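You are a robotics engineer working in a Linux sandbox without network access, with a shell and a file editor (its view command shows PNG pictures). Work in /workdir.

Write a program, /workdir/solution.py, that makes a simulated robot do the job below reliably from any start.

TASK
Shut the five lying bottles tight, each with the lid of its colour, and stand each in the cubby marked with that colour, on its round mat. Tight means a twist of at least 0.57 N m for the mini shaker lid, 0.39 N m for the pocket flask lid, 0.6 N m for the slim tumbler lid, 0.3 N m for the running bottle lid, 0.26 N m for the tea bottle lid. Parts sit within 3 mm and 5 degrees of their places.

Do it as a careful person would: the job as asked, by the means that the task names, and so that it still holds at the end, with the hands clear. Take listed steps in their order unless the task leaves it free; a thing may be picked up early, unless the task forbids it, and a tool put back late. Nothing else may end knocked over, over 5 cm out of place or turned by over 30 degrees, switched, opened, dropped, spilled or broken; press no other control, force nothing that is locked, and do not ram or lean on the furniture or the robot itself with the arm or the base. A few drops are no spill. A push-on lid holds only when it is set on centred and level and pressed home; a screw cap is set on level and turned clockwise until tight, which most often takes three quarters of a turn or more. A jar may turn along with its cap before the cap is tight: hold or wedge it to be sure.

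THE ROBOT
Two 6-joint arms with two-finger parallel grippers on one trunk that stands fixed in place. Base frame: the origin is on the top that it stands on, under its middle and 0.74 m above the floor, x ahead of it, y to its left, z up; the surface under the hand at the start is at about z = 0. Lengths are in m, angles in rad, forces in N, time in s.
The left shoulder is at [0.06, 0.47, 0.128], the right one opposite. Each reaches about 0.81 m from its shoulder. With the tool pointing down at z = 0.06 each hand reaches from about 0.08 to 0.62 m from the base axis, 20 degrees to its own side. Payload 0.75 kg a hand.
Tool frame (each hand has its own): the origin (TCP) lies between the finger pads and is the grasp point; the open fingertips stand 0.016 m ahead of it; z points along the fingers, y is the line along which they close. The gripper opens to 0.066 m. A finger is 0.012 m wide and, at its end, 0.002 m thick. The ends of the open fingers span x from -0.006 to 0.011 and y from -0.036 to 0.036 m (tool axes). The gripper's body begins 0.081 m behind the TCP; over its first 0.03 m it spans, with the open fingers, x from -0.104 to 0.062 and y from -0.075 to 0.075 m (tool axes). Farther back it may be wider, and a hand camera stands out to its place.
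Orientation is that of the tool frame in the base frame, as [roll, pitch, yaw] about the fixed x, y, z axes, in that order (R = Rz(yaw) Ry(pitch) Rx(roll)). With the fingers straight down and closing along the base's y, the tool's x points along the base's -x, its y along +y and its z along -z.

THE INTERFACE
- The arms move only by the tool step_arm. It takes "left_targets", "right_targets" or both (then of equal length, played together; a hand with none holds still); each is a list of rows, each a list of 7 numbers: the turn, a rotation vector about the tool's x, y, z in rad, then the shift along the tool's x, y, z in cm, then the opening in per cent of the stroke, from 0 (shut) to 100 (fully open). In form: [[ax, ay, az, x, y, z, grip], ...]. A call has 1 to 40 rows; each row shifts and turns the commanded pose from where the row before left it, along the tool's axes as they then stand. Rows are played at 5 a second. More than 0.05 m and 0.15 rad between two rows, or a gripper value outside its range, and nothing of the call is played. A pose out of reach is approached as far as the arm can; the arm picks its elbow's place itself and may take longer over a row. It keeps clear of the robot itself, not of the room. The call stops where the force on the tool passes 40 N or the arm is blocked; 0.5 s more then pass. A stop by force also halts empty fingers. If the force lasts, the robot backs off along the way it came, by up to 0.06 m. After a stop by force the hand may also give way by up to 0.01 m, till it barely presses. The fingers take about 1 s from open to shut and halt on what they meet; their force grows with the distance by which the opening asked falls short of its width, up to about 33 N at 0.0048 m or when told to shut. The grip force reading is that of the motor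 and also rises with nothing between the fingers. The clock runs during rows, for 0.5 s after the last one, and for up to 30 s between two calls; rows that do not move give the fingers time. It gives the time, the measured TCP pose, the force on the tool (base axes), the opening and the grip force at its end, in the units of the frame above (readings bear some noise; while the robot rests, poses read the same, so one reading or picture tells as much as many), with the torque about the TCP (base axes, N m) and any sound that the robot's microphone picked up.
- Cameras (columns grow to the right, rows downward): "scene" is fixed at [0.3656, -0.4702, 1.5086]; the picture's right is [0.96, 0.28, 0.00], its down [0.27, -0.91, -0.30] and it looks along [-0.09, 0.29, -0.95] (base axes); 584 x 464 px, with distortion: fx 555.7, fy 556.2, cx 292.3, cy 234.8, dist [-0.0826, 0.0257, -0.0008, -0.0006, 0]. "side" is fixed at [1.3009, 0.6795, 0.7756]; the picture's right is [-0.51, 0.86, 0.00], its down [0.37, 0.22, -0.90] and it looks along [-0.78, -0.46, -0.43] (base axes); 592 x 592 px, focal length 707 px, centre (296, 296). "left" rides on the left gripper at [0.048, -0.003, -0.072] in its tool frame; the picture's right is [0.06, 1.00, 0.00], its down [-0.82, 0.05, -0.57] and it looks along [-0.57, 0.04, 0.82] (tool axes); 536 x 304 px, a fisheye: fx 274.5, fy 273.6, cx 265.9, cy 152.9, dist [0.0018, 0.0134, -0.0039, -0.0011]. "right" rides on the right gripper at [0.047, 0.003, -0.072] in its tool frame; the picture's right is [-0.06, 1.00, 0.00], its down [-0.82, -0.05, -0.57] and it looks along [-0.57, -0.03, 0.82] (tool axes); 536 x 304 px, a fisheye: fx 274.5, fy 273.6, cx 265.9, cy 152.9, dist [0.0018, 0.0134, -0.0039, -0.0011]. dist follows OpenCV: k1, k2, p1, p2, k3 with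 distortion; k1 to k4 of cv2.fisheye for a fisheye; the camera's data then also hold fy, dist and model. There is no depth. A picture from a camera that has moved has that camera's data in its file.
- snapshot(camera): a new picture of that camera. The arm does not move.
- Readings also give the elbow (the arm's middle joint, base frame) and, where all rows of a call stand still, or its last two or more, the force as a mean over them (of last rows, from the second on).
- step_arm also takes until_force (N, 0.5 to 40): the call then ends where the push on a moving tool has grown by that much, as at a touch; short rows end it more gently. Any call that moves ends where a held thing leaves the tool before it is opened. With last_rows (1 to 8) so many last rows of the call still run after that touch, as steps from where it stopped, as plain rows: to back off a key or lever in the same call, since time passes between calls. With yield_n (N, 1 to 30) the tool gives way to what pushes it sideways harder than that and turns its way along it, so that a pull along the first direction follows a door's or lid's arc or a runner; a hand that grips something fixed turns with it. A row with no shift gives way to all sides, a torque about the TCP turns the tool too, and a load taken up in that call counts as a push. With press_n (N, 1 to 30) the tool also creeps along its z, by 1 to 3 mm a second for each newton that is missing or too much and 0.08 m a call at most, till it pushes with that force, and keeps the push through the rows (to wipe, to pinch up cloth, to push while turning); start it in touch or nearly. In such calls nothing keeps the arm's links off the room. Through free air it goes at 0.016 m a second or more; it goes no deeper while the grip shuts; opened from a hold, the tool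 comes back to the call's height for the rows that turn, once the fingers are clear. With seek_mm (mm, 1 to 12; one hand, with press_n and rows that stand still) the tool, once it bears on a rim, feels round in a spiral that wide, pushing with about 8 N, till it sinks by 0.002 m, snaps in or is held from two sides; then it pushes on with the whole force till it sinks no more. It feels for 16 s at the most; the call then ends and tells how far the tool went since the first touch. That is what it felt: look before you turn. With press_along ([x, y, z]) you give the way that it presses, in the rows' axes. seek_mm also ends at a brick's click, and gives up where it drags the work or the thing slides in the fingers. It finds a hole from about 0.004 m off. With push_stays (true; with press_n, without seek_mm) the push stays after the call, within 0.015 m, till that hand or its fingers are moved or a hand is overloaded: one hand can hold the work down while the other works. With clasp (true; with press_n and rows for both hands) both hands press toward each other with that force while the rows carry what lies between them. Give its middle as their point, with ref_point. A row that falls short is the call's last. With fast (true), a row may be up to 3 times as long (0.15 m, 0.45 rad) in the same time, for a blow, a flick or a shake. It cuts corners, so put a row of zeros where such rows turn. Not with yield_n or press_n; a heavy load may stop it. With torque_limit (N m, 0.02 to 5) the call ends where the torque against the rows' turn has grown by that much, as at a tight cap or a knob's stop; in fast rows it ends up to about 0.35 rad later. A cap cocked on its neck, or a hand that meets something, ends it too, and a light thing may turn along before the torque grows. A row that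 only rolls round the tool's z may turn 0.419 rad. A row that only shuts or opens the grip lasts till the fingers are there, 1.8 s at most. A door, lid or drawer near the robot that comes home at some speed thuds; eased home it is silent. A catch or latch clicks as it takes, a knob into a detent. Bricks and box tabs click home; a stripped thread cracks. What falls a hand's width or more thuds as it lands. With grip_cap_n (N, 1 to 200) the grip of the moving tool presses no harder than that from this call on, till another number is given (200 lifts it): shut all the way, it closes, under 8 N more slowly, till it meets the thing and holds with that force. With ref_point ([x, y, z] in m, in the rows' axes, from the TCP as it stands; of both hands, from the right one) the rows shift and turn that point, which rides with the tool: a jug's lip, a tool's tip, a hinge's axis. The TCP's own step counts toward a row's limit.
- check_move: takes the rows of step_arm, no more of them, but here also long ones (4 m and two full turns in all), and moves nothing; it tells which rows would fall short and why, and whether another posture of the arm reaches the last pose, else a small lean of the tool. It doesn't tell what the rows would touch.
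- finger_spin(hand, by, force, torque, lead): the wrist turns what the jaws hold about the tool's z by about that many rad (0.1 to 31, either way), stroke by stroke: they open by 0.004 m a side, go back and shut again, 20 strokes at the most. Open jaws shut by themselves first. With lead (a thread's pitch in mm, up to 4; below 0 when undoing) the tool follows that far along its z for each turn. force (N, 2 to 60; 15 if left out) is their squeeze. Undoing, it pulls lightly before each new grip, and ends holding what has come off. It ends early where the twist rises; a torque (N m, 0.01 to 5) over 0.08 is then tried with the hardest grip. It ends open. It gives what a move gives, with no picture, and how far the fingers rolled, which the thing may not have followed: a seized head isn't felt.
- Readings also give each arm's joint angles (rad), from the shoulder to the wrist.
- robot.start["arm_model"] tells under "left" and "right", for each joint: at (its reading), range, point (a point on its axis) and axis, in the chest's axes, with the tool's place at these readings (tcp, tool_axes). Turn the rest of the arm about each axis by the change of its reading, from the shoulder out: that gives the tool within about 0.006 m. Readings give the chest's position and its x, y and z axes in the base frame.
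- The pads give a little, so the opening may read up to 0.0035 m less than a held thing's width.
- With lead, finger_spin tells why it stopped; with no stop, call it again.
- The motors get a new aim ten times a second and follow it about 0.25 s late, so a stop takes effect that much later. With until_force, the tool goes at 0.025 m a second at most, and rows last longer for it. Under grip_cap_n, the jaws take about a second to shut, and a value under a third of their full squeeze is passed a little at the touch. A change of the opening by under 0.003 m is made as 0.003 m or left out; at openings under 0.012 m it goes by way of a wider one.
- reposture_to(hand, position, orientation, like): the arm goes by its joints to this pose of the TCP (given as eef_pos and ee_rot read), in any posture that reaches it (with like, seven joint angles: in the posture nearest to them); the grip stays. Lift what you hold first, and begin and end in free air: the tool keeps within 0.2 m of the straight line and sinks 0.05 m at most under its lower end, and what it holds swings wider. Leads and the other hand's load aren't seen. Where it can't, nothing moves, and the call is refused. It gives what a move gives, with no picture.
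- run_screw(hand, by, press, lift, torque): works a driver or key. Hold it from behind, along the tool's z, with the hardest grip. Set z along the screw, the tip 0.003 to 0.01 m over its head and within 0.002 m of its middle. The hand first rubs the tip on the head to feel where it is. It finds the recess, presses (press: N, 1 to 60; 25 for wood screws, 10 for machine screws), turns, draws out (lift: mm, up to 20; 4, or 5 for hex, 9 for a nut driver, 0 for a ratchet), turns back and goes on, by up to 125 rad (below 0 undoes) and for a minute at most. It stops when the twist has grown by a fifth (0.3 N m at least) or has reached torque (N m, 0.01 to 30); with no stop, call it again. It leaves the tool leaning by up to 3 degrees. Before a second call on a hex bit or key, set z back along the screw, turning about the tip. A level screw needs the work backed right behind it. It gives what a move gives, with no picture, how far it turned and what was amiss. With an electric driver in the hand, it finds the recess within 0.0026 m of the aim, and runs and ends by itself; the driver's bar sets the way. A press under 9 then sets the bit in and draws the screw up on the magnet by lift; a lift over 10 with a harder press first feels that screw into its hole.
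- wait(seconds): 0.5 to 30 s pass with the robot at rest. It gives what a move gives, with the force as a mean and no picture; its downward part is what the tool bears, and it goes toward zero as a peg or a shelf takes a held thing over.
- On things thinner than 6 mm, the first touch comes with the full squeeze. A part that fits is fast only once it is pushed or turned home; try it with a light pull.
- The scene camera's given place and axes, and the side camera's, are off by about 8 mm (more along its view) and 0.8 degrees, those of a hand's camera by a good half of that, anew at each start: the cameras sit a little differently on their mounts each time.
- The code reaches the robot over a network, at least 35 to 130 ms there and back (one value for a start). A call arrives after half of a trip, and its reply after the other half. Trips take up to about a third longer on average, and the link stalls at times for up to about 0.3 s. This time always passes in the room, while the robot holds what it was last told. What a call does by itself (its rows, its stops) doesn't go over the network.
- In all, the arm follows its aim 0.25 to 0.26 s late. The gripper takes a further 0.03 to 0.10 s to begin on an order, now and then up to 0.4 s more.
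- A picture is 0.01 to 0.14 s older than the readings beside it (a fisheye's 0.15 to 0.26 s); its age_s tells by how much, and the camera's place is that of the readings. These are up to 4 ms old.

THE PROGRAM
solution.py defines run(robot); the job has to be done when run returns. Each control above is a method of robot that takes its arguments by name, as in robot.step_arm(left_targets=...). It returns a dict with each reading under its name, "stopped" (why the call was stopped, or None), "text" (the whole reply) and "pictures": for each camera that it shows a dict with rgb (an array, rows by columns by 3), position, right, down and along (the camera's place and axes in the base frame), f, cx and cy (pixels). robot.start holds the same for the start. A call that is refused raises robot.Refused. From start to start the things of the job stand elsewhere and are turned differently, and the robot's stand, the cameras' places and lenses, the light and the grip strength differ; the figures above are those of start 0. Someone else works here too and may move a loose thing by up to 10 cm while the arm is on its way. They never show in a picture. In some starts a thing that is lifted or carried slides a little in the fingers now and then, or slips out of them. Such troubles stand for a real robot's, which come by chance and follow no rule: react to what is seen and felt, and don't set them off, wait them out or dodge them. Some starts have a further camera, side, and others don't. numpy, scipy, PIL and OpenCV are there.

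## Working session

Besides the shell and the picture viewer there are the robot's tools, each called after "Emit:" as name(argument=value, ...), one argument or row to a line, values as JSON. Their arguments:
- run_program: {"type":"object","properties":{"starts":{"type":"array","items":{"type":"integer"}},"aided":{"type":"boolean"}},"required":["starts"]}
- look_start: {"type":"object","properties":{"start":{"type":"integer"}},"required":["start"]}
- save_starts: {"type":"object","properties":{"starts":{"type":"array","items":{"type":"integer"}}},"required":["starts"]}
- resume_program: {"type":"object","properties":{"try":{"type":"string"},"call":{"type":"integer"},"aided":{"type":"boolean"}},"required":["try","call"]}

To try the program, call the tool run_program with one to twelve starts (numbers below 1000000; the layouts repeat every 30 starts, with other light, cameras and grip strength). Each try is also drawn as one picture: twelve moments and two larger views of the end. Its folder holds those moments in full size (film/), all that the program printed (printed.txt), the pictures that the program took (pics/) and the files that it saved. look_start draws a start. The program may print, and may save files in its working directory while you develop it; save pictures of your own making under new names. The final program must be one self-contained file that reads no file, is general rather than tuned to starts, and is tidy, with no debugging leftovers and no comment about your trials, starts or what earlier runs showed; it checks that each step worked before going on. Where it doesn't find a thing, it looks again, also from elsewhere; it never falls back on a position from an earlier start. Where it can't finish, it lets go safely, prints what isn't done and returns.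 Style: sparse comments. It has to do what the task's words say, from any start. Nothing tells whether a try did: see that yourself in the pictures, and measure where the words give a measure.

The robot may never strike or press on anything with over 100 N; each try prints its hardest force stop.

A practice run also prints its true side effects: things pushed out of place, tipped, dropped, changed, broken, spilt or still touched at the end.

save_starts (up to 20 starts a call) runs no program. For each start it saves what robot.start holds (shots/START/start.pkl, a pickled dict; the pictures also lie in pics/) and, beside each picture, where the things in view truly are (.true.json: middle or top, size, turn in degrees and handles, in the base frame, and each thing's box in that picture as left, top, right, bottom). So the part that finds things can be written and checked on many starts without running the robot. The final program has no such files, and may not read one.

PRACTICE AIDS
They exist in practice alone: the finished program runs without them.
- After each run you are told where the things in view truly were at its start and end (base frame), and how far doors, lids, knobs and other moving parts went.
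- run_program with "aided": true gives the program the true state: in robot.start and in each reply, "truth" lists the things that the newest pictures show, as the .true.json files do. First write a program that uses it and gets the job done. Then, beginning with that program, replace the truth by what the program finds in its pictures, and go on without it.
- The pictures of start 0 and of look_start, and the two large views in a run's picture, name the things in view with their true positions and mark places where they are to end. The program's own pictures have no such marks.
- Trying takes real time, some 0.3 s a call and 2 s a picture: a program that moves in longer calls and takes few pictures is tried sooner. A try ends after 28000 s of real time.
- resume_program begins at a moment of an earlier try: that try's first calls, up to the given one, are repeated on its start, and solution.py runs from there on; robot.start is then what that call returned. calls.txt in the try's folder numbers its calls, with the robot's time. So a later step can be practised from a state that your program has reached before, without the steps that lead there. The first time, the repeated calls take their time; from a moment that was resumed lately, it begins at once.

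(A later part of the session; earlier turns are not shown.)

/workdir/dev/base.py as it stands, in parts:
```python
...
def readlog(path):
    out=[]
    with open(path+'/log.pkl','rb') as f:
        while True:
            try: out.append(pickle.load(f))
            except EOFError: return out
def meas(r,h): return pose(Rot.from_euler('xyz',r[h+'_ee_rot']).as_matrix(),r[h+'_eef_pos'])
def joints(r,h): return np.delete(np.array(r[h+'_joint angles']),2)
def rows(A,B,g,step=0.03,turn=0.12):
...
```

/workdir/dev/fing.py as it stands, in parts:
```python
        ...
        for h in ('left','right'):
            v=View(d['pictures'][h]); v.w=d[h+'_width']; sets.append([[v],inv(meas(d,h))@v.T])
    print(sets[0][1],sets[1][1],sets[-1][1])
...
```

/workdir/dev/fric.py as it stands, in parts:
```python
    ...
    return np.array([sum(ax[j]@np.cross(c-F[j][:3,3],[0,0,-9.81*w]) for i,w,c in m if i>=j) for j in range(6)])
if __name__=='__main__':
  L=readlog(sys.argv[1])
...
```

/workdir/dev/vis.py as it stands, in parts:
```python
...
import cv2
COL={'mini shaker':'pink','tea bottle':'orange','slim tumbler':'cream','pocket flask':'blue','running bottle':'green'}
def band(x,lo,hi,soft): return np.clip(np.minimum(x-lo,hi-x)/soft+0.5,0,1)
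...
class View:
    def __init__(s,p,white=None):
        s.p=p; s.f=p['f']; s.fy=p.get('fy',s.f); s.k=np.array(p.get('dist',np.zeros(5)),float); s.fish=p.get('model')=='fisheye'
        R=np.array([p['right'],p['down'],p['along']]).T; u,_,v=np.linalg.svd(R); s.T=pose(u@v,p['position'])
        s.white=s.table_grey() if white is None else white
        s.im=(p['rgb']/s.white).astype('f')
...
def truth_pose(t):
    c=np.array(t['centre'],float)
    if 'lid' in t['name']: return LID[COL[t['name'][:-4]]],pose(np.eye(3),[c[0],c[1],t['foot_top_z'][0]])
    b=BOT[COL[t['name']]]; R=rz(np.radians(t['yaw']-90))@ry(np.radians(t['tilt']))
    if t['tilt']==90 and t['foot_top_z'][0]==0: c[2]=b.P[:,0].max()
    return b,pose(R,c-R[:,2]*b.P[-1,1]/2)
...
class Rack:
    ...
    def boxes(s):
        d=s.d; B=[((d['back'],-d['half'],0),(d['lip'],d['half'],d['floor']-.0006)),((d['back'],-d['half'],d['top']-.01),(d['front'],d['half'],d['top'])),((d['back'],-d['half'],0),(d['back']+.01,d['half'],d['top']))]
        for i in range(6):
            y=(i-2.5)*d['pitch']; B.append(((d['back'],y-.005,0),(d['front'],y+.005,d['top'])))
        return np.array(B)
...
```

```bash
cd /workdir; cat > src/10_geometry.py <<'E'
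"""Screws the matching lid onto each of five lying bottles and stands it in the cubby of its colour."""
import itertools

import cv2
import numpy as np
from scipy.spatial.transform import Rotation

DEG = np.pi / 180
SIDE = {'left': 1, 'right': -1}
OTHER = {'left': 'right', 'right': 'left'}
X, Y, Z = np.eye(3)


# ---------------------------------------------------------------- geometry

def unit(v):
    return v / np.maximum(np.linalg.norm(v, axis=-1, keepdims=True), 1e-12)


def rotation(vector):
    return Rotation.from_rotvec(vector).as_matrix()


def rotvec(R):
    return Rotation.from_matrix(R).as_rotvec()


def pose(R, p):
    T = np.eye(4)
    T[:3, :3], T[:3, 3] = R, p
    return T


def shift(p):
    return pose(np.eye(3), p)


def turn(axis, angle):
    """Turn about axis 0, 1 or 2; an array of angles gives a stack of poses."""
    i, j = (axis + 1) % 3, (axis + 2) % 3
    T = np.tile(np.eye(4), np.shape(angle) + (1, 1))
    T[..., i, i] = T[..., j, j] = np.cos(angle)
    T[..., j, i] = np.sin(angle)
    T[..., i, j] = -np.sin(angle)
    return T


def inverse(T):
    return pose(T[:3, :3].T, -T[:3, :3].T @ T[:3, 3])


def apply(T, points):
    return np.asarray(points) @ T[:3, :3].T + T[:3, 3]


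def between(A, B, share):
    R = A[:3, :3] @ rotation(share * rotvec(A[:3, :3].T @ B[:3, :3]))
    return pose(R, A[:3, 3] + share * (B[:3, 3] - A[:3, 3]))


def apart(A, B):
    return np.linalg.norm(B[:3, 3] - A[:3, 3]), np.linalg.norm(rotvec(A[:3, :3].T @ B[:3, :3]))


def angle_between(a, b):
    return np.arccos(np.clip(unit(a) @ unit(b), -1, 1))


def aim(p, yaw, pitch, roll=0.0):
    """Tool pose at p that heads toward yaw and dips by pitch; at roll 0 its camera is underneath."""
    return shift(p) @ turn(2, yaw) @ turn(1, np.pi / 2 + pitch) @ turn(2, roll)


# ---------------------------------------------------------------- kinematics

UPPER_ARM = np.array([0.05955, 0, 0.3])
FOREARM, HAND = 0.3, 0.1997
JOINT_AXIS = (2, 1, 1, 2, 1, 2)
LOW = np.array([-3.054, -1.815, 0.035, -3.054, 0.25, -3.054])  # the wrist keeps to one side of straight
HIGH = np.array([3.054, 1.221, 3.106, 3.054, 2.199, 3.054])
LINKS = [shift(p) for p in ([0, 0, 0], [0, 0, 0], UPPER_ARM, [0, 0, 0], [0, 0, FOREARM], [0, 0, HAND])]


def shoulder(side):
    return np.array([0.06, 0.47 * SIDE[side], 0.128])


def joint_signs(side):
    return np.where(np.equal(JOINT_AXIS, 2), -SIDE[side], 1)


def link_frames(side, q):
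    """Frames of the six links, the tool last, for one posture or a stack of them."""
    q = np.asarray(q) * joint_signs(side)
    T, frames = shift(shoulder(side)), []
    for j in range(6):
        T = T @ LINKS[j] @ turn(JOINT_AXIS[j], q[..., j])
        frames.append(T)
    return np.stack(frames, -3)


def forward(side, q):
    return link_frames(side, q)[..., 5, :, :]


def joint_screws(side, q):
    """One column a joint: the turn that it gives and the speed of the point at the base origin."""
    F = link_frames(side, q)
    axes = F[range(6), :3, JOINT_AXIS] * joint_signs(side)[:, None]
    return np.c_[axes, np.cross(F[:, :3, 3], axes)].T


def solve_joints(side, T):
    """Elbow-up joint angles for a tool pose or a stack of them; NaN where it is out of reach."""
    wrist = T[..., :3, 3] - HAND * T[..., :3, 2] - shoulder(side)
    heading = np.arctan2(wrist[..., 1], wrist[..., 0])
    span, upper = np.linalg.norm(wrist, axis=-1), np.linalg.norm(UPPER_ARM)
    crank = np.arctan2(UPPER_ARM[0], UPPER_ARM[2])
    with np.errstate(invalid='ignore'):
        lift = (np.arccos(wrist[..., 2] / span) - crank
                - np.arccos((upper ** 2 + span ** 2 - FOREARM ** 2) / (2 * upper * span)))
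        bend = crank + np.arccos((span ** 2 - upper ** 2 - FOREARM ** 2) / (2 * upper * FOREARM))
    M = np.swapaxes(turn(2, heading) @ turn(1, lift + bend), -1, -2) @ T
    q = [heading, lift, bend, np.arctan2(M[..., 1, 2], M[..., 0, 2]),
         np.arccos(np.clip(M[..., 2, 2], -1, 1)), np.arctan2(M[..., 2, 1], -M[..., 2, 0])]
    return np.stack(q, -1) * joint_signs(side)


def read_pose(reading, side):
    return pose(Rotation.from_euler('xyz', reading[side + '_ee_rot']).as_matrix(), reading[side + '_eef_pos'])


def read_joints(reading, side):
    """Joint angles, sharpened by the tool pose, which is read more finely."""
    q = np.delete(np.array(reading[side + '_joint angles'], float), 2)
    T, F, S = read_pose(reading, side), forward(side, q), joint_screws(side, q)
    J = np.r_[S[:3] / 7e-4, (S[3:] + np.cross(S[:3].T, F[:3, 3]).T) / 1e-4, np.eye(6) / 1e-3]
    miss = np.r_[rotvec(T[:3, :3] @ F[:3, :3].T) / 7e-4, (T[:3, 3] - F[:3, 3]) / 1e-4, np.zeros(6)]
    return q + np.linalg.lstsq(J, miss, rcond=None)[0]


E
cat > src/20_vision.py <<'E'
# ---------------------------------------------------------------- pictures

# hue and its half range in degrees, least and most chroma, least and most brightness against the table
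TINTS = {
    'blue': (234, 19, 0.33, 9, 0.08, 1.1),
    'green': (170, 19, 0.2, 9, 0.06, 9),
    'orange': (52, 16, 0.58, 9, 0.12, 9),
    'pink': (-2, 24, 0.16, 9, 0.08, 9),
    'cream': (78, 24, 0.075, 0.27, 0.36, 9),
    'wood': (61, 22, 0.2, 0.62, 0.05, 0.85),
}


def band(x, low, high, soft):
    return np.clip(np.minimum(x - low, high - x) / soft + 0.5, 0, 1)


def likeness(rgb, tint):
    """How much white-balanced colours look like a tint, from 0 to 1."""
    log = np.log(np.maximum(rgb, 0) + 0.03)
    a, b = log[..., 0] - log[..., 1], (log[..., 0] + log[..., 1]) / 2 - log[..., 2]
    chroma, bright = np.hypot(a, b), rgb.max(-1)
    if tint == 'black':
        return band(bright, -1, 0.36, 0.1) * band(chroma * (bright + 0.03), -1, 0.042, 0.02)
    if tint == 'grey':
        return band(bright, 0.5, 9, 0.1) * band(chroma, -1, 0.06, 0.03)
    hue, spread, c0, c1, v0, v1 = TINTS[tint]
    off = (np.arctan2(b, a) / DEG - hue + 180) % 360 - 180
    return band(off, -spread, spread, 10) * band(chroma, c0, c1, c0 / 2) * band(bright, v0, v1, v0 / 2)


class View:
    """A picture with its lens; points are given in the camera's frame."""

    def __init__(self, picture, white=None):
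        self.rgb, self.f = picture['rgb'], picture['f']
        self.K = np.array([[self.f, 0, picture['cx']], [0, picture.get('fy', self.f), picture['cy']], [0, 0, 1]])
        self.dist = np.array(picture.get('dist', np.zeros(5)), float)
        self.fisheye = picture.get('model') == 'fisheye'
        u, _, v = np.linalg.svd(np.array([picture['right'], picture['down'], picture['along']]).T)
        self.stated = pose(u @ v, picture['position'])
        self.white = self.table_grey() if white is None else white
        self.image = (self.rgb / self.white).astype(np.float32)

    def table_grey(self):
        spots = np.mgrid[0.28:0.46:0.01, -0.5:0.5:0.01, 0:1].reshape(3, -1).T
        px = self.project(apply(inverse(self.stated), spots))
        px = px[self.inside(px)].round().astype(int)
        colours = self.rgb[px[:, 1], px[:, 0]].astype(float)
        level = colours.min(1)
        return np.median(colours[level > 0.6 * np.percentile(level, 80)], 0)

    def inside(self, px):
        return ((px >= 1) & (px <= np.array(self.rgb.shape[1::-1]) - 2)).all(-1)

    def project(self, points):
        k, xy, z = self.dist, points[..., :2], points[..., 2:]
        if self.fisheye:
            theta = np.arctan2(np.linalg.norm(xy, axis=-1, keepdims=True), z)
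            xy = unit(xy) * np.where(theta < 1.5, theta * np.polyval([*k[3::-1], 1], theta ** 2), 9)
        else:
            xy = np.clip(xy / np.maximum(z, 1e-3), -2, 2)
            r2 = (xy ** 2).sum(-1, keepdims=True)
            xy = xy * (np.polyval([k[4], k[1], k[0], 1], r2) + 2 * (xy @ k[[3, 2]])[..., None]) + r2 * k[[3, 2]]
        return xy * np.diag(self.K)[:2] + self.K[:2, 2]

    def rays(self, px):
        lens = cv2.fisheye if self.fisheye else cv2
        xy = lens.undistortPoints(np.asarray(px, float).reshape(-1, 1, 2), self.K, self.dist)[:, 0]
        return unit(np.c_[xy, np.ones(len(xy))])

    def across(self, points, normals, offsets):
        """Colours at pixel offsets along the normals of points, and whether they lie in the picture."""
        px = self.project(unit(points)[:, None] + np.asarray(offsets)[:, None] / self.f * normals[:, None])
        px = px.astype(np.float32)
        return cv2.remap(self.image, px[..., 0], px[..., 1], cv2.INTER_LINEAR), self.inside(px)

    def edges(self, points, normals, tint, reach):
        """How many pixels the border of a tint lies outside each point, and how sure that is."""
        offsets = np.arange(-reach - 3, reach + 3.1, 0.5)
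        colours, seen = self.across(points, normals, offsets)
        count = len(offsets) - 12

        def mean(first, last):
            return sum(colours[:, k:k + count] for k in range(first, last)) / (last - first)

        inner, outer = mean(0, 4), mean(9, 13)
        sure = likeness(inner, tint) * (1 - likeness(outer, tint)) * (seen[:, :count] & seen[:, 12:])
        step = inner - outer
        # against the table, shadows blur the step in brightness, so lean on the step in colour
        shade = {'black': 0, 'cream': 0.85}.get(tint, 0.5) * (outer.mean(-1, keepdims=True) > 0.45)
        contrast = step - shade * step.mean(-1, keepdims=True)
        full = np.maximum((step * contrast).sum(-1), 1e-4)
        sharp = ((mean(4, 6) - mean(7, 9)) * contrast).sum(-1) / full
        score = sure * sharp.clip(0, 1) * np.linalg.norm(contrast, axis=-1) ** 0.5
        i = np.arange(len(points))
        j = np.argmax(score * np.exp(-0.7 * (offsets[6:-6] / reach) ** 2), 1)
        near = colours[i[:, None], j[:, None] + np.arange(3, 10)] - outer[i, j, None]
        covered = ((near * contrast[i, j, None]).sum(-1) / full[i, j, None]).clip(-0.15, 1.15)
        sure = sure[i, j] * (sharp[i, j] > 0.3)
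        if tint != 'black':
            sure = sure * (1 - likeness(outer[i, j], 'black'))
        return offsets[j + 6] + (covered.sum(1) - 3.5) / 2, sure


# ---------------------------------------------------------------- shapes
# outline(eye, f) lists (tint, points, outward normals) of the colour borders seen from eye

def outward(points, tangents, away, eye):
    normals = unit(np.cross(tangents, points - eye))
    return normals * np.sign((normals * away).sum(1))[:, None]


class Solid:
    """A body of revolution about z. Profile rows: radius, height, 1 if coloured up to the next row."""

    def __init__(self, tint, profile):
        self.tint, self.profile = tint, np.array(profile, float)
        self.radius, self.height = self.profile[:, :2].max(0)
        self.middle = Z * self.height / 2

    def hit(self, eye, rays):
        """For each ray: whether it first meets a coloured face, and how far off it meets any."""
        depth, coloured = np.full(len(rays), np.inf), np.zeros(len(rays))
        for (r0, h0, colour), (r1, h1, _) in zip(self.profile, self.profile[1:]):
            with np.errstate(all='ignore'):
                if h0 == h1:
                    t = (h0 - eye[2]) / rays[:, 2]
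                    r = np.linalg.norm(eye[:2] + t[:, None] * rays[:, :2], axis=1)
                    meets = [(t, (r - r0) * (r - r1) <= 0)]
                else:
                    k = (r1 - r0) / (h1 - h0)
                    r = r0 + k * (eye[2] - h0)
                    a = (rays ** 2) @ [1, 1, -k * k]
                    b = rays @ [eye[0], eye[1], -r * k]
                    root = np.sqrt(b * b - a * (eye[:2] @ eye[:2] - r * r))
                    meets = [(t, np.abs(eye[2] + t * rays[:, 2] - (h0 + h1) / 2) <= abs(h1 - h0) / 2)
                             for t in ((-b - root) / a, (-b + root) / a)]
                for t, on_face in meets:
                    first = on_face & (t > 0) & (t < depth)
                    depth[first], coloured[first] = t[first], colour
        return coloured, depth

    def outline(self, eye, f):
        step = 5 * np.linalg.norm(eye - self.middle) / f
        points, tangents = [], []
        for (r0, h0, colour), (r1, h1, _) in zip(self.profile, self.profile[1:]):
            if r0 > 0:
                a = np.linspace(0, 2 * np.pi, int(np.clip(2 * np.pi * r0 / step, 24, 90)), endpoint=False) + 0.01
                points.append(np.c_[r0 * np.cos(a), r0 * np.sin(a), h0 + 0 * a])
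                tangents.append(np.c_[-np.sin(a), np.cos(a), 0 * a])
            if h0 == h1 or not colour:
                continue
            graze = (r0 + (r1 - r0) / (h1 - h0) * (eye[2] - h0)) / max(np.hypot(*eye[:2]), 1e-9)
            if abs(graze) < 1:
                count = int(np.clip(abs(h1 - h0) / step, 1, 40))
                for a in np.arctan2(eye[1], eye[0]) + np.array([1, -1]) * np.arccos(graze):
                    radial = np.array([np.cos(a), np.sin(a), 0])
                    run = (r1 - r0) * radial + (h1 - h0) * Z
                    points.append(r0 * radial + h0 * Z + (np.arange(count)[:, None] + 0.5) / count * run)
                    tangents.append(np.tile(run, (count, 1)))
        points = np.vstack(points)
        rays = unit(points - eye)
        normals = unit(np.cross(np.vstack(tangents), rays))
        probes = np.vstack([rays + px / f * normals for px in (-2.5, -0.01, 0.01, 2.5)])
        a, b, c, d = self.hit(eye, probes)[0].reshape(4, -1)
        border = (a == b) & (b != c) & (c == d)
        return [(self.tint, points[border], (normals * (b - c)[:, None])[border])]

    def distance(self, points):
        d = np.stack([np.hypot(points[..., 0], points[..., 1]) - self.radius,
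                      np.abs(points[..., 2] - self.height / 2) - self.height / 2], -1)
        return np.linalg.norm(d.clip(0), axis=-1) + d.max(-1).clip(max=0)

    def spheres(self):
        r = min(self.radius, self.height / 2)
        core = [(0, 0, h, r) for h in np.linspace(r, self.height - r, int(self.height / r))]
        rims = [((self.radius - 0.005) * np.cos(a), (self.radius - 0.005) * np.sin(a), h, 0.005)
                for a in np.arange(8) * np.pi / 4 for h in (0.005, self.height - 0.005)]
        return np.array(core + rims)


class Fingers:
    """The straight edges of the two fingers in the tool's frame."""
    CORNERS = np.array([[8.7, 0.2, 17.3], [-1.1, -0.2, 16.3], [-25.7, 6.7, -50], [18.7, 24.6, -35]]) / 1000
    middle = np.zeros(3)

    def __init__(self, width):
        self.width = width

    def outline(self, eye, f):
        found = []
        for mirror in (1, -1):
            P = (self.CORNERS + Y * self.width / 2) * [1, mirror, 1]
            for i, j, count in ((0, 1, 8), (1, 2, 20), (0, 3, 20)):
                points = np.linspace(P[i], P[j], count + 5)[2:-3]
                found.append((points, outward(points, P[j] - P[i], points - P.mean(0), eye)))
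        return [('black', *map(np.vstack, zip(*found)))]


class Rack:
    """The row of cubbies; its origin is on the table under the middle mat, x out of the openings."""
    PITCH, MAT, FLOOR, TOP, BOARD = 0.12785, 0.038, 0.012, 0.234, 0.012
    BACK, FRONT, LIP, HALF = -0.0565, 0.0355, 0.048, 0.3255
    TAG_HALF, TAG_DEPTH = 0.035, 0.0327
    middle = np.zeros(3)

    def __init__(self, order):
        self.order = order
        walls = [((self.BACK, y - self.BOARD / 2, 0), (self.FRONT, y + self.BOARD / 2, self.TOP))
                 for y in (np.arange(6) - 2.5) * self.PITCH]
        self.boxes = np.array(walls + [
            ((self.BACK, -self.HALF, 0), (self.LIP, self.HALF, self.FLOOR)),
            ((self.BACK, -self.HALF, self.TOP - self.BOARD), (self.FRONT, self.HALF, self.TOP)),
            ((self.BACK, -self.HALF, 0), (self.BACK + self.BOARD, self.HALF, self.TOP))])

    def mat(self, tint):
        return np.array([0, (self.order.index(tint) - 2) * self.PITCH, self.FLOOR])

    def depth(self, eye, rays):
        with np.errstate(all='ignore'):
            t = (self.boxes - eye) / rays[:, None, None]
        enter, leave = t.min(2).max(-1), t.max(2).min(-1)
        return np.where((enter < leave) & (enter > 0), enter, np.inf).min(1)

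    def outline(self, eye, f):
        found = []
        a = np.arange(40) * np.pi / 20
        ring = np.c_[np.cos(a), np.sin(a), 0 * a]
        k = np.linspace(-0.8, 0.8, 6)
        tag = np.r_[np.c_[0 * k - 1, k, 0 * k], np.c_[k, 0 * k + 1, 0 * k], np.c_[k, 0 * k - 1, 0 * k]]
        for tint in self.order:
            points = self.mat(tint) + self.MAT * ring
            free = np.all([self.depth(eye, unit(p - eye)) > np.linalg.norm(p - eye, axis=1) - 0.003
                           for p in (points, points + 0.005 * ring)], 0)
            found.append((tint, points[free], outward(points, np.cross(Z, ring), ring, eye)[free]))
            if eye[2] > self.TOP + 0.05:
                centre = [self.FRONT - self.TAG_DEPTH / 2, self.mat(tint)[1], self.TOP]
                points, away = centre + tag * [self.TAG_DEPTH / 2, self.TAG_HALF, 0], np.trunc(tag)
                found.append((tint, points, outward(points, np.cross(Z, away), away, eye)))
        lines = [((x, -self.HALF, z), (x, self.HALF, z), 40) for x, z in (
            (self.LIP, 0), (self.LIP, self.FLOOR), (self.BACK, 0), (self.BACK, self.TOP), (self.FRONT, self.TOP))]
        for y in (-self.HALF, self.HALF):
            lines += [((self.BACK, y, z), (self.FRONT, y, z), 8) for z in (0, self.TOP)]
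            lines += [((x, y, 0), (x, y, self.TOP), 8) for x in (self.BACK, self.FRONT)]
        points = np.vstack([np.linspace(p, q, n + 2)[1:-1] for p, q, n in lines])
        rays = unit(points - eye)
        normals = unit(np.cross(np.vstack([np.tile(np.subtract(q, p), (n, 1)) for p, q, n in lines]), rays))
        b, c = (np.isfinite(self.depth(eye, rays + px / f * normals)) for px in (-0.4, 0.4))
        return found + [('wood', points[b != c], (normals * (1.0 * b - c)[:, None])[b != c])]

    def distance(self, points):
        d = np.abs(points[..., None, :] - self.boxes.mean(1)) - np.ptp(self.boxes, axis=1) / 2
        return (np.linalg.norm(d.clip(0), axis=-1) + d.max(-1).clip(max=0)).min(-1)


class Model:
    """Sizes of one bottle and its lid, given in mm, and the twist that shuts it."""
    NECK, FOOT = 0.0206, 0.0078

    def __init__(self, name, tint, twist, steel, sizes):
        self.name, self.tint, self.twist = name, tint, twist
        r, neck, length, slope, lid_r, lid_h, cover = np.array(sizes) / 1000
        self.neck, self.seat = neck, length - cover
        bare = 0 if steel else 1
        foot = [(0, 0, 0), (r, 0, 0), (r, self.FOOT, 1)] if steel else [(0, 0, 1), (r, 0, 1)]
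        body = foot + [(r, length - self.NECK - slope, 1), (neck, length - self.NECK, bare)]
        lid = [(lid_r, 0, 1), (lid_r, lid_h - 0.0012, 1), (lid_r - 0.0012, lid_h, 1), (0, lid_h, 1)]
        self.bottle = Solid(tint, body + [(neck, length, bare), (0, length, bare)])
        self.lid = Solid(tint, [(0, 0, 1)] + lid)
        self.shut = Solid(tint, body + [(neck, self.seat, 1)] + [(a, h + self.seat, c) for a, h, c in lid])


# radius, neck radius, length, shoulder height, lid radius, lid height, depth of the neck in the shut lid
MODELS = {m.tint: m for m in (
    Model('mini shaker', 'pink', 0.57, False, (26.4, 22.9, 145, 2, 28.3, 23.2, 18)),
    Model('pocket flask', 'blue', 0.39, True, (23.65, 19.3, 158.3, 3.3, 23.55, 32.5, 18)),
    Model('slim tumbler', 'cream', 0.6, True, (27.2, 23.3, 135.5, 3.4, 27.5, 26, 18)),
    Model('running bottle', 'green', 0.3, False, (25.5, 16.1, 158, 13.7, 21.6, 25.9, 18)),
    Model('tea bottle', 'orange', 0.26, True, (25.6, 20.75, 150.1, 3.5, 25, 28.5, 18)))}


E
cat > src/30_world.py <<'E'
# ---------------------------------------------------------------- estimate of the scene

def about(point):
    """Maps a twist about the base origin to the same twist about point."""
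    M = np.eye(6)
    M[3:, :3] = np.cross(point, np.eye(3))
    return M


class Belief:
    """Mean and covariance of all that is estimated."""

    def __init__(self):
        self.x, self.P = np.zeros(0), np.zeros((0, 0))

    def add(self, sigma):
        slots = len(self.x) + np.arange(len(sigma))
        self.x, self.P = np.pad(self.x, (0, len(sigma))), np.pad(self.P, (0, len(sigma)))
        self.loosen(slots, sigma)
        return slots

    def loosen(self, slots, sigma, keep=1.0):
        keep = np.broadcast_to(keep, len(slots))
        self.x[slots] *= keep
        self.P[slots] *= keep[:, None]
        self.P[:, slots] *= keep
        self.P[slots, slots] += np.square(sigma)


class Frame:
    """An uncertain pose, fixed in the room or riding on a parent; sigma lists three turns, then three shifts."""

    def __init__(self, belief, T, sigma, parent=None, shape=None):
        self.belief, self.slots, self.shape = belief, belief.add(np.zeros(6)), shape
        self.put(T, sigma, parent)

    def put(self, T, sigma, parent=None):
        self.rest, self.parent = T, parent
        self.belief.loosen(self.slots, sigma, 0.0)

    def loosen(self, sigma):
        self.belief.loosen(self.slots, sigma)

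    @property
    def local(self):
        x = self.belief.x[self.slots]
        return pose(rotation(x[:3]) @ self.rest[:3, :3], self.rest[:3, 3] + x[3:])

    @property
    def T(self):
        return self.parent.T @ self.local if self.parent else self.local

    def motion(self):
        """The twist of this frame for a change of each estimated number."""
        J = self.parent.motion() if self.parent else np.zeros((6, len(self.belief.x)))
        R = self.parent.T[:3, :3] if self.parent else np.eye(3)
        J[:, self.slots] += about(-self.T[:3, 3]) @ np.kron(np.eye(2), R)
        return J


class Linkage:
    """Where an arm truly is: its readings plus fixed offsets, the play of the gears and a rest that wanders."""
    OFFSET = np.array([0.6, 1, 1, 1.5, 2, 3]) * DEG
    WANDER = np.array([0.12, 0.12, 0.15, 0.15, 0.2, 0.2]) * DEG
    PLAY = np.array([0.3, 0, 0, 0, 0, 0]) * DEG
    PLAY_SIGMA = np.array([0.15, 0.1, 0.1, 0.15, 0.15, 0.2]) * DEG

    def __init__(self, belief, side, reading):
        self.belief, self.side = belief, side
        self.offset, self.wander, self.play = (belief.add(s) for s in (self.OFFSET, self.WANDER, self.PLAY_SIGMA))
        belief.x[self.play] = self.PLAY
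        self.read, self.flank = read_joints(reading, side), np.zeros(6)
        self.width = reading[side + '_width']

    def advance(self, postures):
        for q in postures:
            step = q - self.read
            self.flank = np.clip(self.flank + step / (0.3 * DEG), -1, 1)
            keep = np.exp(-np.abs(step) / 0.15 - np.abs(step[:5]).sum() / 0.6)
            self.belief.loosen(self.wander, self.WANDER * np.sqrt(1 - keep ** 2), keep)
            self.read = q

    @property
    def error(self):
        x = self.belief.x
        return x[self.offset] + x[self.wander] - self.flank * x[self.play]

    @property
    def q(self):
        return self.read + self.error

    @property
    def T(self):
        return forward(self.side, self.q)

    def motion(self):
        J, screws = np.zeros((6, len(self.belief.x))), joint_screws(self.side, self.q)
        J[:, self.offset] = J[:, self.wander] = screws
        J[:, self.play] = -screws * self.flank
        return J


class Sighting:
    """The colour borders of one thing as measured in one picture."""
    NOISE, SWELL = 0.5, 0.3
    MISFIT = np.array([0.1 * DEG] * 3 + [0.00015] * 3)

    def __init__(self, view, camera, thing, reach=None):
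        belief, Tc, To = thing.belief, camera.T, thing.T
        M, centre = inverse(Tc) @ To, apply(To, thing.shape.middle)
        self.J = about(centre) @ (thing.motion() - camera.motion())
        parts = []
        for tint, points, normals in thing.shape.outline(inverse(M)[:3, 3], view.f):
            points, normals = apply(M, points), normals @ M[:3, :3].T
            seen = view.inside(view.project(points))
            if seen.any():
                parts.append((tint, points[seen], normals[seen]))
        self.count = sum(len(p) for _, p, _ in parts)
        if self.count < 6:
            self.count = 0
            return
        points, normals = (np.vstack([part[k] for part in parts]) for k in (1, 2))
        pull = normals @ Tc[:3, :3].T * view.f / np.linalg.norm(points, axis=1, keepdims=True)
        self.A = np.c_[np.cross(apply(Tc, points) - centre, pull), pull]
        spread = np.sqrt(np.einsum('ij,jk,ik->i', self.A, self.J @ belief.P @ self.J.T, self.A).max())
        self.reach = reach or float(np.clip(3 * spread + 2, 4, 45))
        self.miss, self.sure = map(np.concatenate, zip(*[view.edges(p, n, t, self.reach) for t, p, n in parts]))
        inner, _ = view.across(points, normals, [-3])
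        self.support = self.sure @ (np.abs(self.miss) < 1.2)
        self.against = (likeness(inner[:, 0], 'grey') * (self.sure < 0.3)).sum() + self.sure @ (np.abs(self.miss) > 2)
        self.pixels = view.project(points)

    def information(self, change, scale):
        weight = self.sure / (1 + ((self.miss - self.A @ (self.J @ change)) / scale) ** 2) / max(self.NOISE, scale / 2) ** 2
        A = np.c_[self.A, self.miss]
        swell = weight @ A
        N = A.T @ (weight[:, None] * A) - np.outer(swell, swell) / (weight.sum() + self.SWELL ** -2)
        N = np.linalg.solve(np.eye(6) + N[:6, :6] * self.MISFIT ** 2, N[:6])
        return self.J.T @ N[:, :6] @ self.J, self.J.T @ N[:, 6]


def fit(view, camera, things):
    """Moves the belief till the things' outlines match the picture; gives the sightings and the new covariance."""
    belief = camera.belief
    prior, P = belief.x.copy(), belief.P
    sightings = {t: s for t in things for s in [Sighting(view, camera, t)] if s.count}
    settled = 0
    while sightings and settled < 2:
        settled += all(s.reach <= 4 for s in sightings.values())
        change = np.zeros(len(prior))
        for share in (0.5, 0.25, 0.15):
            H, g = map(sum, zip(*[s.information(change, share * s.reach) for s in sightings.values()]))
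            P = np.linalg.solve(np.eye(len(prior)) + belief.P @ H, belief.P)
            change = prior + P @ (g + H @ (belief.x - prior)) - belief.x
        belief.x += change
        sightings = {t: s for t, old in sightings.items()
                     for s in [Sighting(view, camera, t, max(4.0, 0.6 * old.reach))] if s.count}
    return sightings, (P + P.T) / 2


E
cat > dev/build.py <<'E'
import glob,sys
src=''.join(open(f).read() for f in sorted(glob.glob('/workdir/src/*.py'))).rstrip()+'\n'
open('/workdir/dev/core.py','w').write(src)
if len(sys.argv)>1 and sys.argv[1]=='final': open('/workdir/solution.py','w').write(src)
E
python3 dev/build.py; cat > dev/t2.py <<'E'
from core import *
from base import readlog
import time,sys
np.set_printoptions(precision=2,suppress=True,linewidth=200)
COL={m.name:t for t,m in MODELS.items()}
def truth_frame(t):
    c=np.array(t['centre'],float)
    if 'lid' in t['name']: return MODELS[COL[t['name'][:-4]]].lid,shift([c[0],c[1],t['foot_top_z'][0]])
    b=MODELS[COL[t['name']]].bottle; T=turn(2,(t['yaw']-90)*DEG)@turn(1,t['tilt']*DEG)
    return b,shift(c-T[:3,2]*b.height/2)@T
def cmd_paths(L):
    for n,name,kw,res in L: yield n,name,kw,res
def replay(run,tight=True,verbose=True):
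    L=readlog(run); st=L[0][3]; B=Belief(); arms={h:Linkage(B,h,st) for h in SIDE}; cams={}; white={}; tools={}
    things=[]
    for t in st['truth']:
        sh,T=truth_frame(t); s=.0003 if tight else .01; things.append(Frame(B,T,[0,0,s*15*('lid' not in t['name']),s,s,0],shape=sh))
    rack=Frame(B,shift([RX,RY,0]),[0,0,.01,.005,.005,0],shape=Rack(['blue','green','orange','pink','cream'])); things.append(rack)
    out=[]
    for n,name,kw,res in L:
        if 'clock' in res:
            for h in SIDE: arms[h].advance([read_joints(res,h)]); arms[h].width=res[h+'_width']
        for c,p in res.get('pictures',{}).items():
            if n and c not in SIDE: continue
            v=View(p,white.get(c)); white[c]=v.white
            if c not in cams:
                if c in SIDE:
                    tools[c]=Frame(B,np.eye(4),[0,0,0,.003,.003,.003],arms[c],Fingers(st[c+'_width']))
                    cams[c]=Frame(B,inverse(read_pose(st,c))@v.stated,[.3*DEG]*3+[.005]*3,tools[c]); S,B.P=fit(v,cams[c],[tools[c]])
                else: cams[c]=Frame(B,v.stated,[.6*DEG]*3+[.008]*3)
            T0=(tools[c] if c in SIDE else cams[c]).T; t=time.time(); S,B.P=fit(v,cams[c],things); T1=(tools[c] if c in SIDE else cams[c]).T
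            if verbose: print(n,c,'innov',(T1-T0)[:3,3]*1000,rotvec(T1[:3,:3]@T0[:3,:3].T)/DEG,'sup',[(int(s.support),int(s.against)) for s in S.values()],round(time.time()-t,2))
    for h in SIDE: print(h,'off',B.x[arms[h].offset]/DEG,'play',B.x[arms[h].play]/DEG,'tool',B.x[tools[h].slots][3:]*1000)
    print(rack.T[:3,3]*1000,[(B.x[t.slots][3:5]*1000).round(1).tolist() for t in things])
    return B,arms,cams,tools,things,L
RX,RY=.164,0
if __name__=='__main__': replay('/workdir/runs/005_start6',False)
E
cd dev; python3 t2.py | cut -c1-220 | awk 'NR<16 || NR>36'
```

```text
0 scene innov [5.33 2.2  5.17] [ 0.02 -0.86 -0.09] sup [(39, 0), (49, 0), (41, 0), (46, 0), (44, 0), (26, 0), (28, 0), (26, 0), (29, 0), (28, 0), (268, 6)] 0.28
0 right innov [-0.85 -4.27  1.47] [-1.86  0.64 -4.65] sup [(53, 5), (35, 0), (45, 0), (25, 0), (20, 0), (27, 2), (17, 0), (13, 0)] 0.23
0 left innov [-3.51 -0.11  0.95] [-0.24  1.91 -1.55] sup [(38, 0), (51, 0), (27, 0), (28, 1), (15, 0), (15, 0)] 0.19
0 side innov [-1.37  2.85 -0.46] [-0.07 -0.27  0.02] sup [(41, 1), (38, 1), (36, 0), (44, 4), (39, 0), (28, 0), (31, 0), (31, 0), (23, 1), (30, 0), (378, 2)] 0.28
3 left innov [-0.54  1.07  0.72] [-0.25 -0.11 -0.  ] sup [(39, 0), (56, 0), (8, 0), (27, 1), (25, 0), (11, 0)] 0.12
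5 left innov [-0.03  0.17  0.13] [-0.01 -0.05  0.01] sup [(44, 0), (55, 0), (13, 0), (27, 2), (25, 0), (11, 0)] 0.07
7 left innov [-0.24  0.07  0.09] [-0.    0.01  0.01] sup [(61, 0), (39, 0), (13, 0), (28, 0), (25, 1), (10, 0)] 0.08
9 left innov [-0.11  0.07  0.18] [ 0.02 -0.    0.01] sup [(61, 0), (39, 1), (13, 0), (26, 3), (27, 0), (11, 0)] 0.07
11 left innov [-0.23  0.    0.14] [ 0.    0.   -0.01] sup [(40, 0), (55, 0), (8, 0), (26, 2), (26, 1), (11, 0)] 0.07
13 left innov [-0.88  0.04  1.23] [ 0.09  0.14 -0.32] sup [(64, 0), (53, 0), (12, 0), (21, 0), (28, 0), (30, 0), (26, 3), (25, 0)] 0.14
16 left innov [-0.02  0.8   0.07] [-0.17 -0.01 -0.17] sup [(34, 0), (3, 0), (17, 0), (0, 0), (5, 0), (5, 0), (34, 0), (30, 0), (21, 0), (28, 0)] 0.16
19 left innov [0.16 0.2  1.14] [-0.02 -0.03 -0.14] sup [(16, 1), (0, 0), (0, 0), (22, 0), (0, 0), (19, 0), (30, 0), (5, 0)] 0.13
22 left innov [-0.32 -1.49 -0.99] [ 0.06 -0.06 -0.11] sup [(39, 0), (24, 0), (9, 0), (33, 2), (39, 0)] 0.12
26 left innov [0.46 0.01 0.2 ] [ 0.03  0.06 -0.04] sup [(4, 0), (6, 0), (34, 0), (24, 3), (28, 0), (24, 0), (44, 0), (32, 0), (18, 1), (145, 0)] 0.14
29 left innov [ 0.26  0.04 -0.43] [ 0.    0.08 -0.05] sup [(40, 0), (9, 0), (38, 1), (30, 0), (24, 0), (46, 0), (0, 0), (37, 0), (114, 0)] 0.14
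110 right innov [0.18 0.09 0.48] [-0.05 -0.15 -0.11] sup [(0, 0), (26, 0), (4, 0), (16, 0), (42, 1), (35, 0), (37, 0), (14, 0), (76, 0)] 0.15
113 right innov [-0.92  0.32  0.88] [-0.05 -0.04  0.02] sup [(9, 1), (83, 0), (16, 0), (13, 0), (41, 5), (12, 0), (27, 0), (159, 0)] 0.14
116 right innov [-0.27 -0.14  0.73] [ 0.14 -0.07 -0.1 ] sup [(7, 0), (55, 0), (95, 0), (2, 1), (30, 0), (142, 2)] 0.12
119 right innov [-0.15  0.36 -0.01] [ 0.04 -0.03 -0.03] sup [(73, 0), (22, 0), (61, 0), (57, 0)] 0.09
123 right innov [-0.7   0.05 -0.63] [ 0.05  0.26 -0.03] sup [(43, 0), (36, 0), (46, 0), (25, 1), (24, 1), (30, 0), (26, 0), (9, 6), (99, 1)] 0.16
126 right innov [ 0.46  0.13 -0.15] [ 0.03 -0.1   0.02] sup [(75, 0), (8, 0), (22, 0)] 0.06
left off [-0.13 -0.05 -0.16  0.06  2.26 -1.74] play [ 0.07  0.04  0.03  0.03  0.05 -0.01] tool [-0.72  0.27 -0.56]
right off [ 0.39  0.23 -0.17 -1.04  1.78  4.41] play [ 0.04  0.04 -0.01 -0.02 -0.01  0.04] tool [-0.1   0.23 -1.87]
[158.5   -0.96   0.  ] [[-4.1, -0.9], [-6.1, -0.3], [-4.9, -0.7], [-6.9, -1.7], [-5.2, -0.8], [-5.5, 0.0], [-5.8, -0.1], [-5.2, -0.3], [-5.5, -0.8], [-6.1, -0.8], [-5.5, -1.0]]
```

```bash
cd /workdir; ls -la . src dev runs; wc -l src/*.py dev/*.py
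```

```text
.:
total 44
drwxr-xr-x  8 agent agent 4096 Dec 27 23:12 .
drwxr-xr-x 22 root  root  4096 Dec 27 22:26 ..
drwxr-xr-x  3 agent agent 4096 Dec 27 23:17 dev
-rw-r--r--  1 agent agent  653 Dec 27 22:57 dev_truth.py
drwxr-xr-x  2 agent agent 4096 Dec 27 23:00 pics
drwxr-xr-x  5 agent agent 4096 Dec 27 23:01 runs
drwxr-xr-x 42 agent agent 4096 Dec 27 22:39 shots
-rw-r--r--  1 agent agent 1265 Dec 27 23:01 solution.py
drwxr-xr-x  2 agent agent 4096 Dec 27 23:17 src
drwxr-xr-x  3 agent agent 4096 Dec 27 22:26 start0

dev:
total 272
drwxr-xr-x 3 agent agent   4096 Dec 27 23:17 .
drwxr-xr-x 8 agent agent   4096 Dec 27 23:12 ..
drwxr-xr-x 2 agent agent   4096 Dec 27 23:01 __pycache__
-rw-r--r-- 1 agent agent   6026 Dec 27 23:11 ba.py
-rw-r--r-- 1 agent agent   4271 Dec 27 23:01 base.py
-rw-r--r-- 1 agent agent    239 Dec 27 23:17 build.py
-rw-r--r-- 1 agent agent    991 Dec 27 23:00 cam0.py
-rw-r--r-- 1 agent agent  26218 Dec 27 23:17 core.py
-rw-r--r-- 1 agent agent    224 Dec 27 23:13 fing.npy
-rw-r--r-- 1 agent agent   3164 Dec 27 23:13 fing.py
-rw-r--r-- 1 agent agent   1072 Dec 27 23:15 fric.py
-rw-r--r-- 1 agent agent   1847 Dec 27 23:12 ke.py
-rw-r--r-- 1 agent agent    752 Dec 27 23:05 mont.py
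-rw-r--r-- 1 agent agent   1574 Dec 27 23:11 par.pkl
-rw-r--r-- 1 agent agent 164787 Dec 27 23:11 poses6.pkl
-rw-r--r-- 1 agent agent   1261 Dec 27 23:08 t1.py
-rw-r--r-- 1 agent agent   2298 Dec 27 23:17 t2.py
-rw-r--r-- 1 agent agent  10781 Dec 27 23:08 vis.py

runs:
total 20
drwxr-xr-x 5 agent agent 4096 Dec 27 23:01 .
drwxr-xr-x 8 agent agent 4096 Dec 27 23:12 ..
drwxr-xr-x 3 agent agent 4096 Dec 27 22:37 002_start1
drwxr-xr-x 4 agent agent 4096 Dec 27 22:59 004_start0
drwxr-xr-x 4 agent agent 4096 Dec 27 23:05 005_start6

src:
total 40
drwxr-xr-x 2 agent agent  4096 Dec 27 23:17 .
drwxr-xr-x 8 agent agent  4096 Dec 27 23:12 ..
-rw-r--r-- 1 agent agent  4696 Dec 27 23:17 10_geometry.py
-rw-r--r-- 1 agent agent 14782 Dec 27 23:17 20_vision.py
-rw-r--r-- 1 agent agent  6742 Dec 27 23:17 30_world.py
  141 src/10_geometry.py
  282 src/20_vision.py
  160 src/30_world.py
   98 dev/ba.py
   78 dev/base.py
    4 dev/build.py
   20 dev/cam0.py
  581 dev/core.py
   53 dev/fing.py
   17 dev/fric.py
   24 dev/ke.py
   13 dev/mont.py
   22 dev/t1.py
   37 dev/t2.py
  156 dev/vis.py
 1686 total
```

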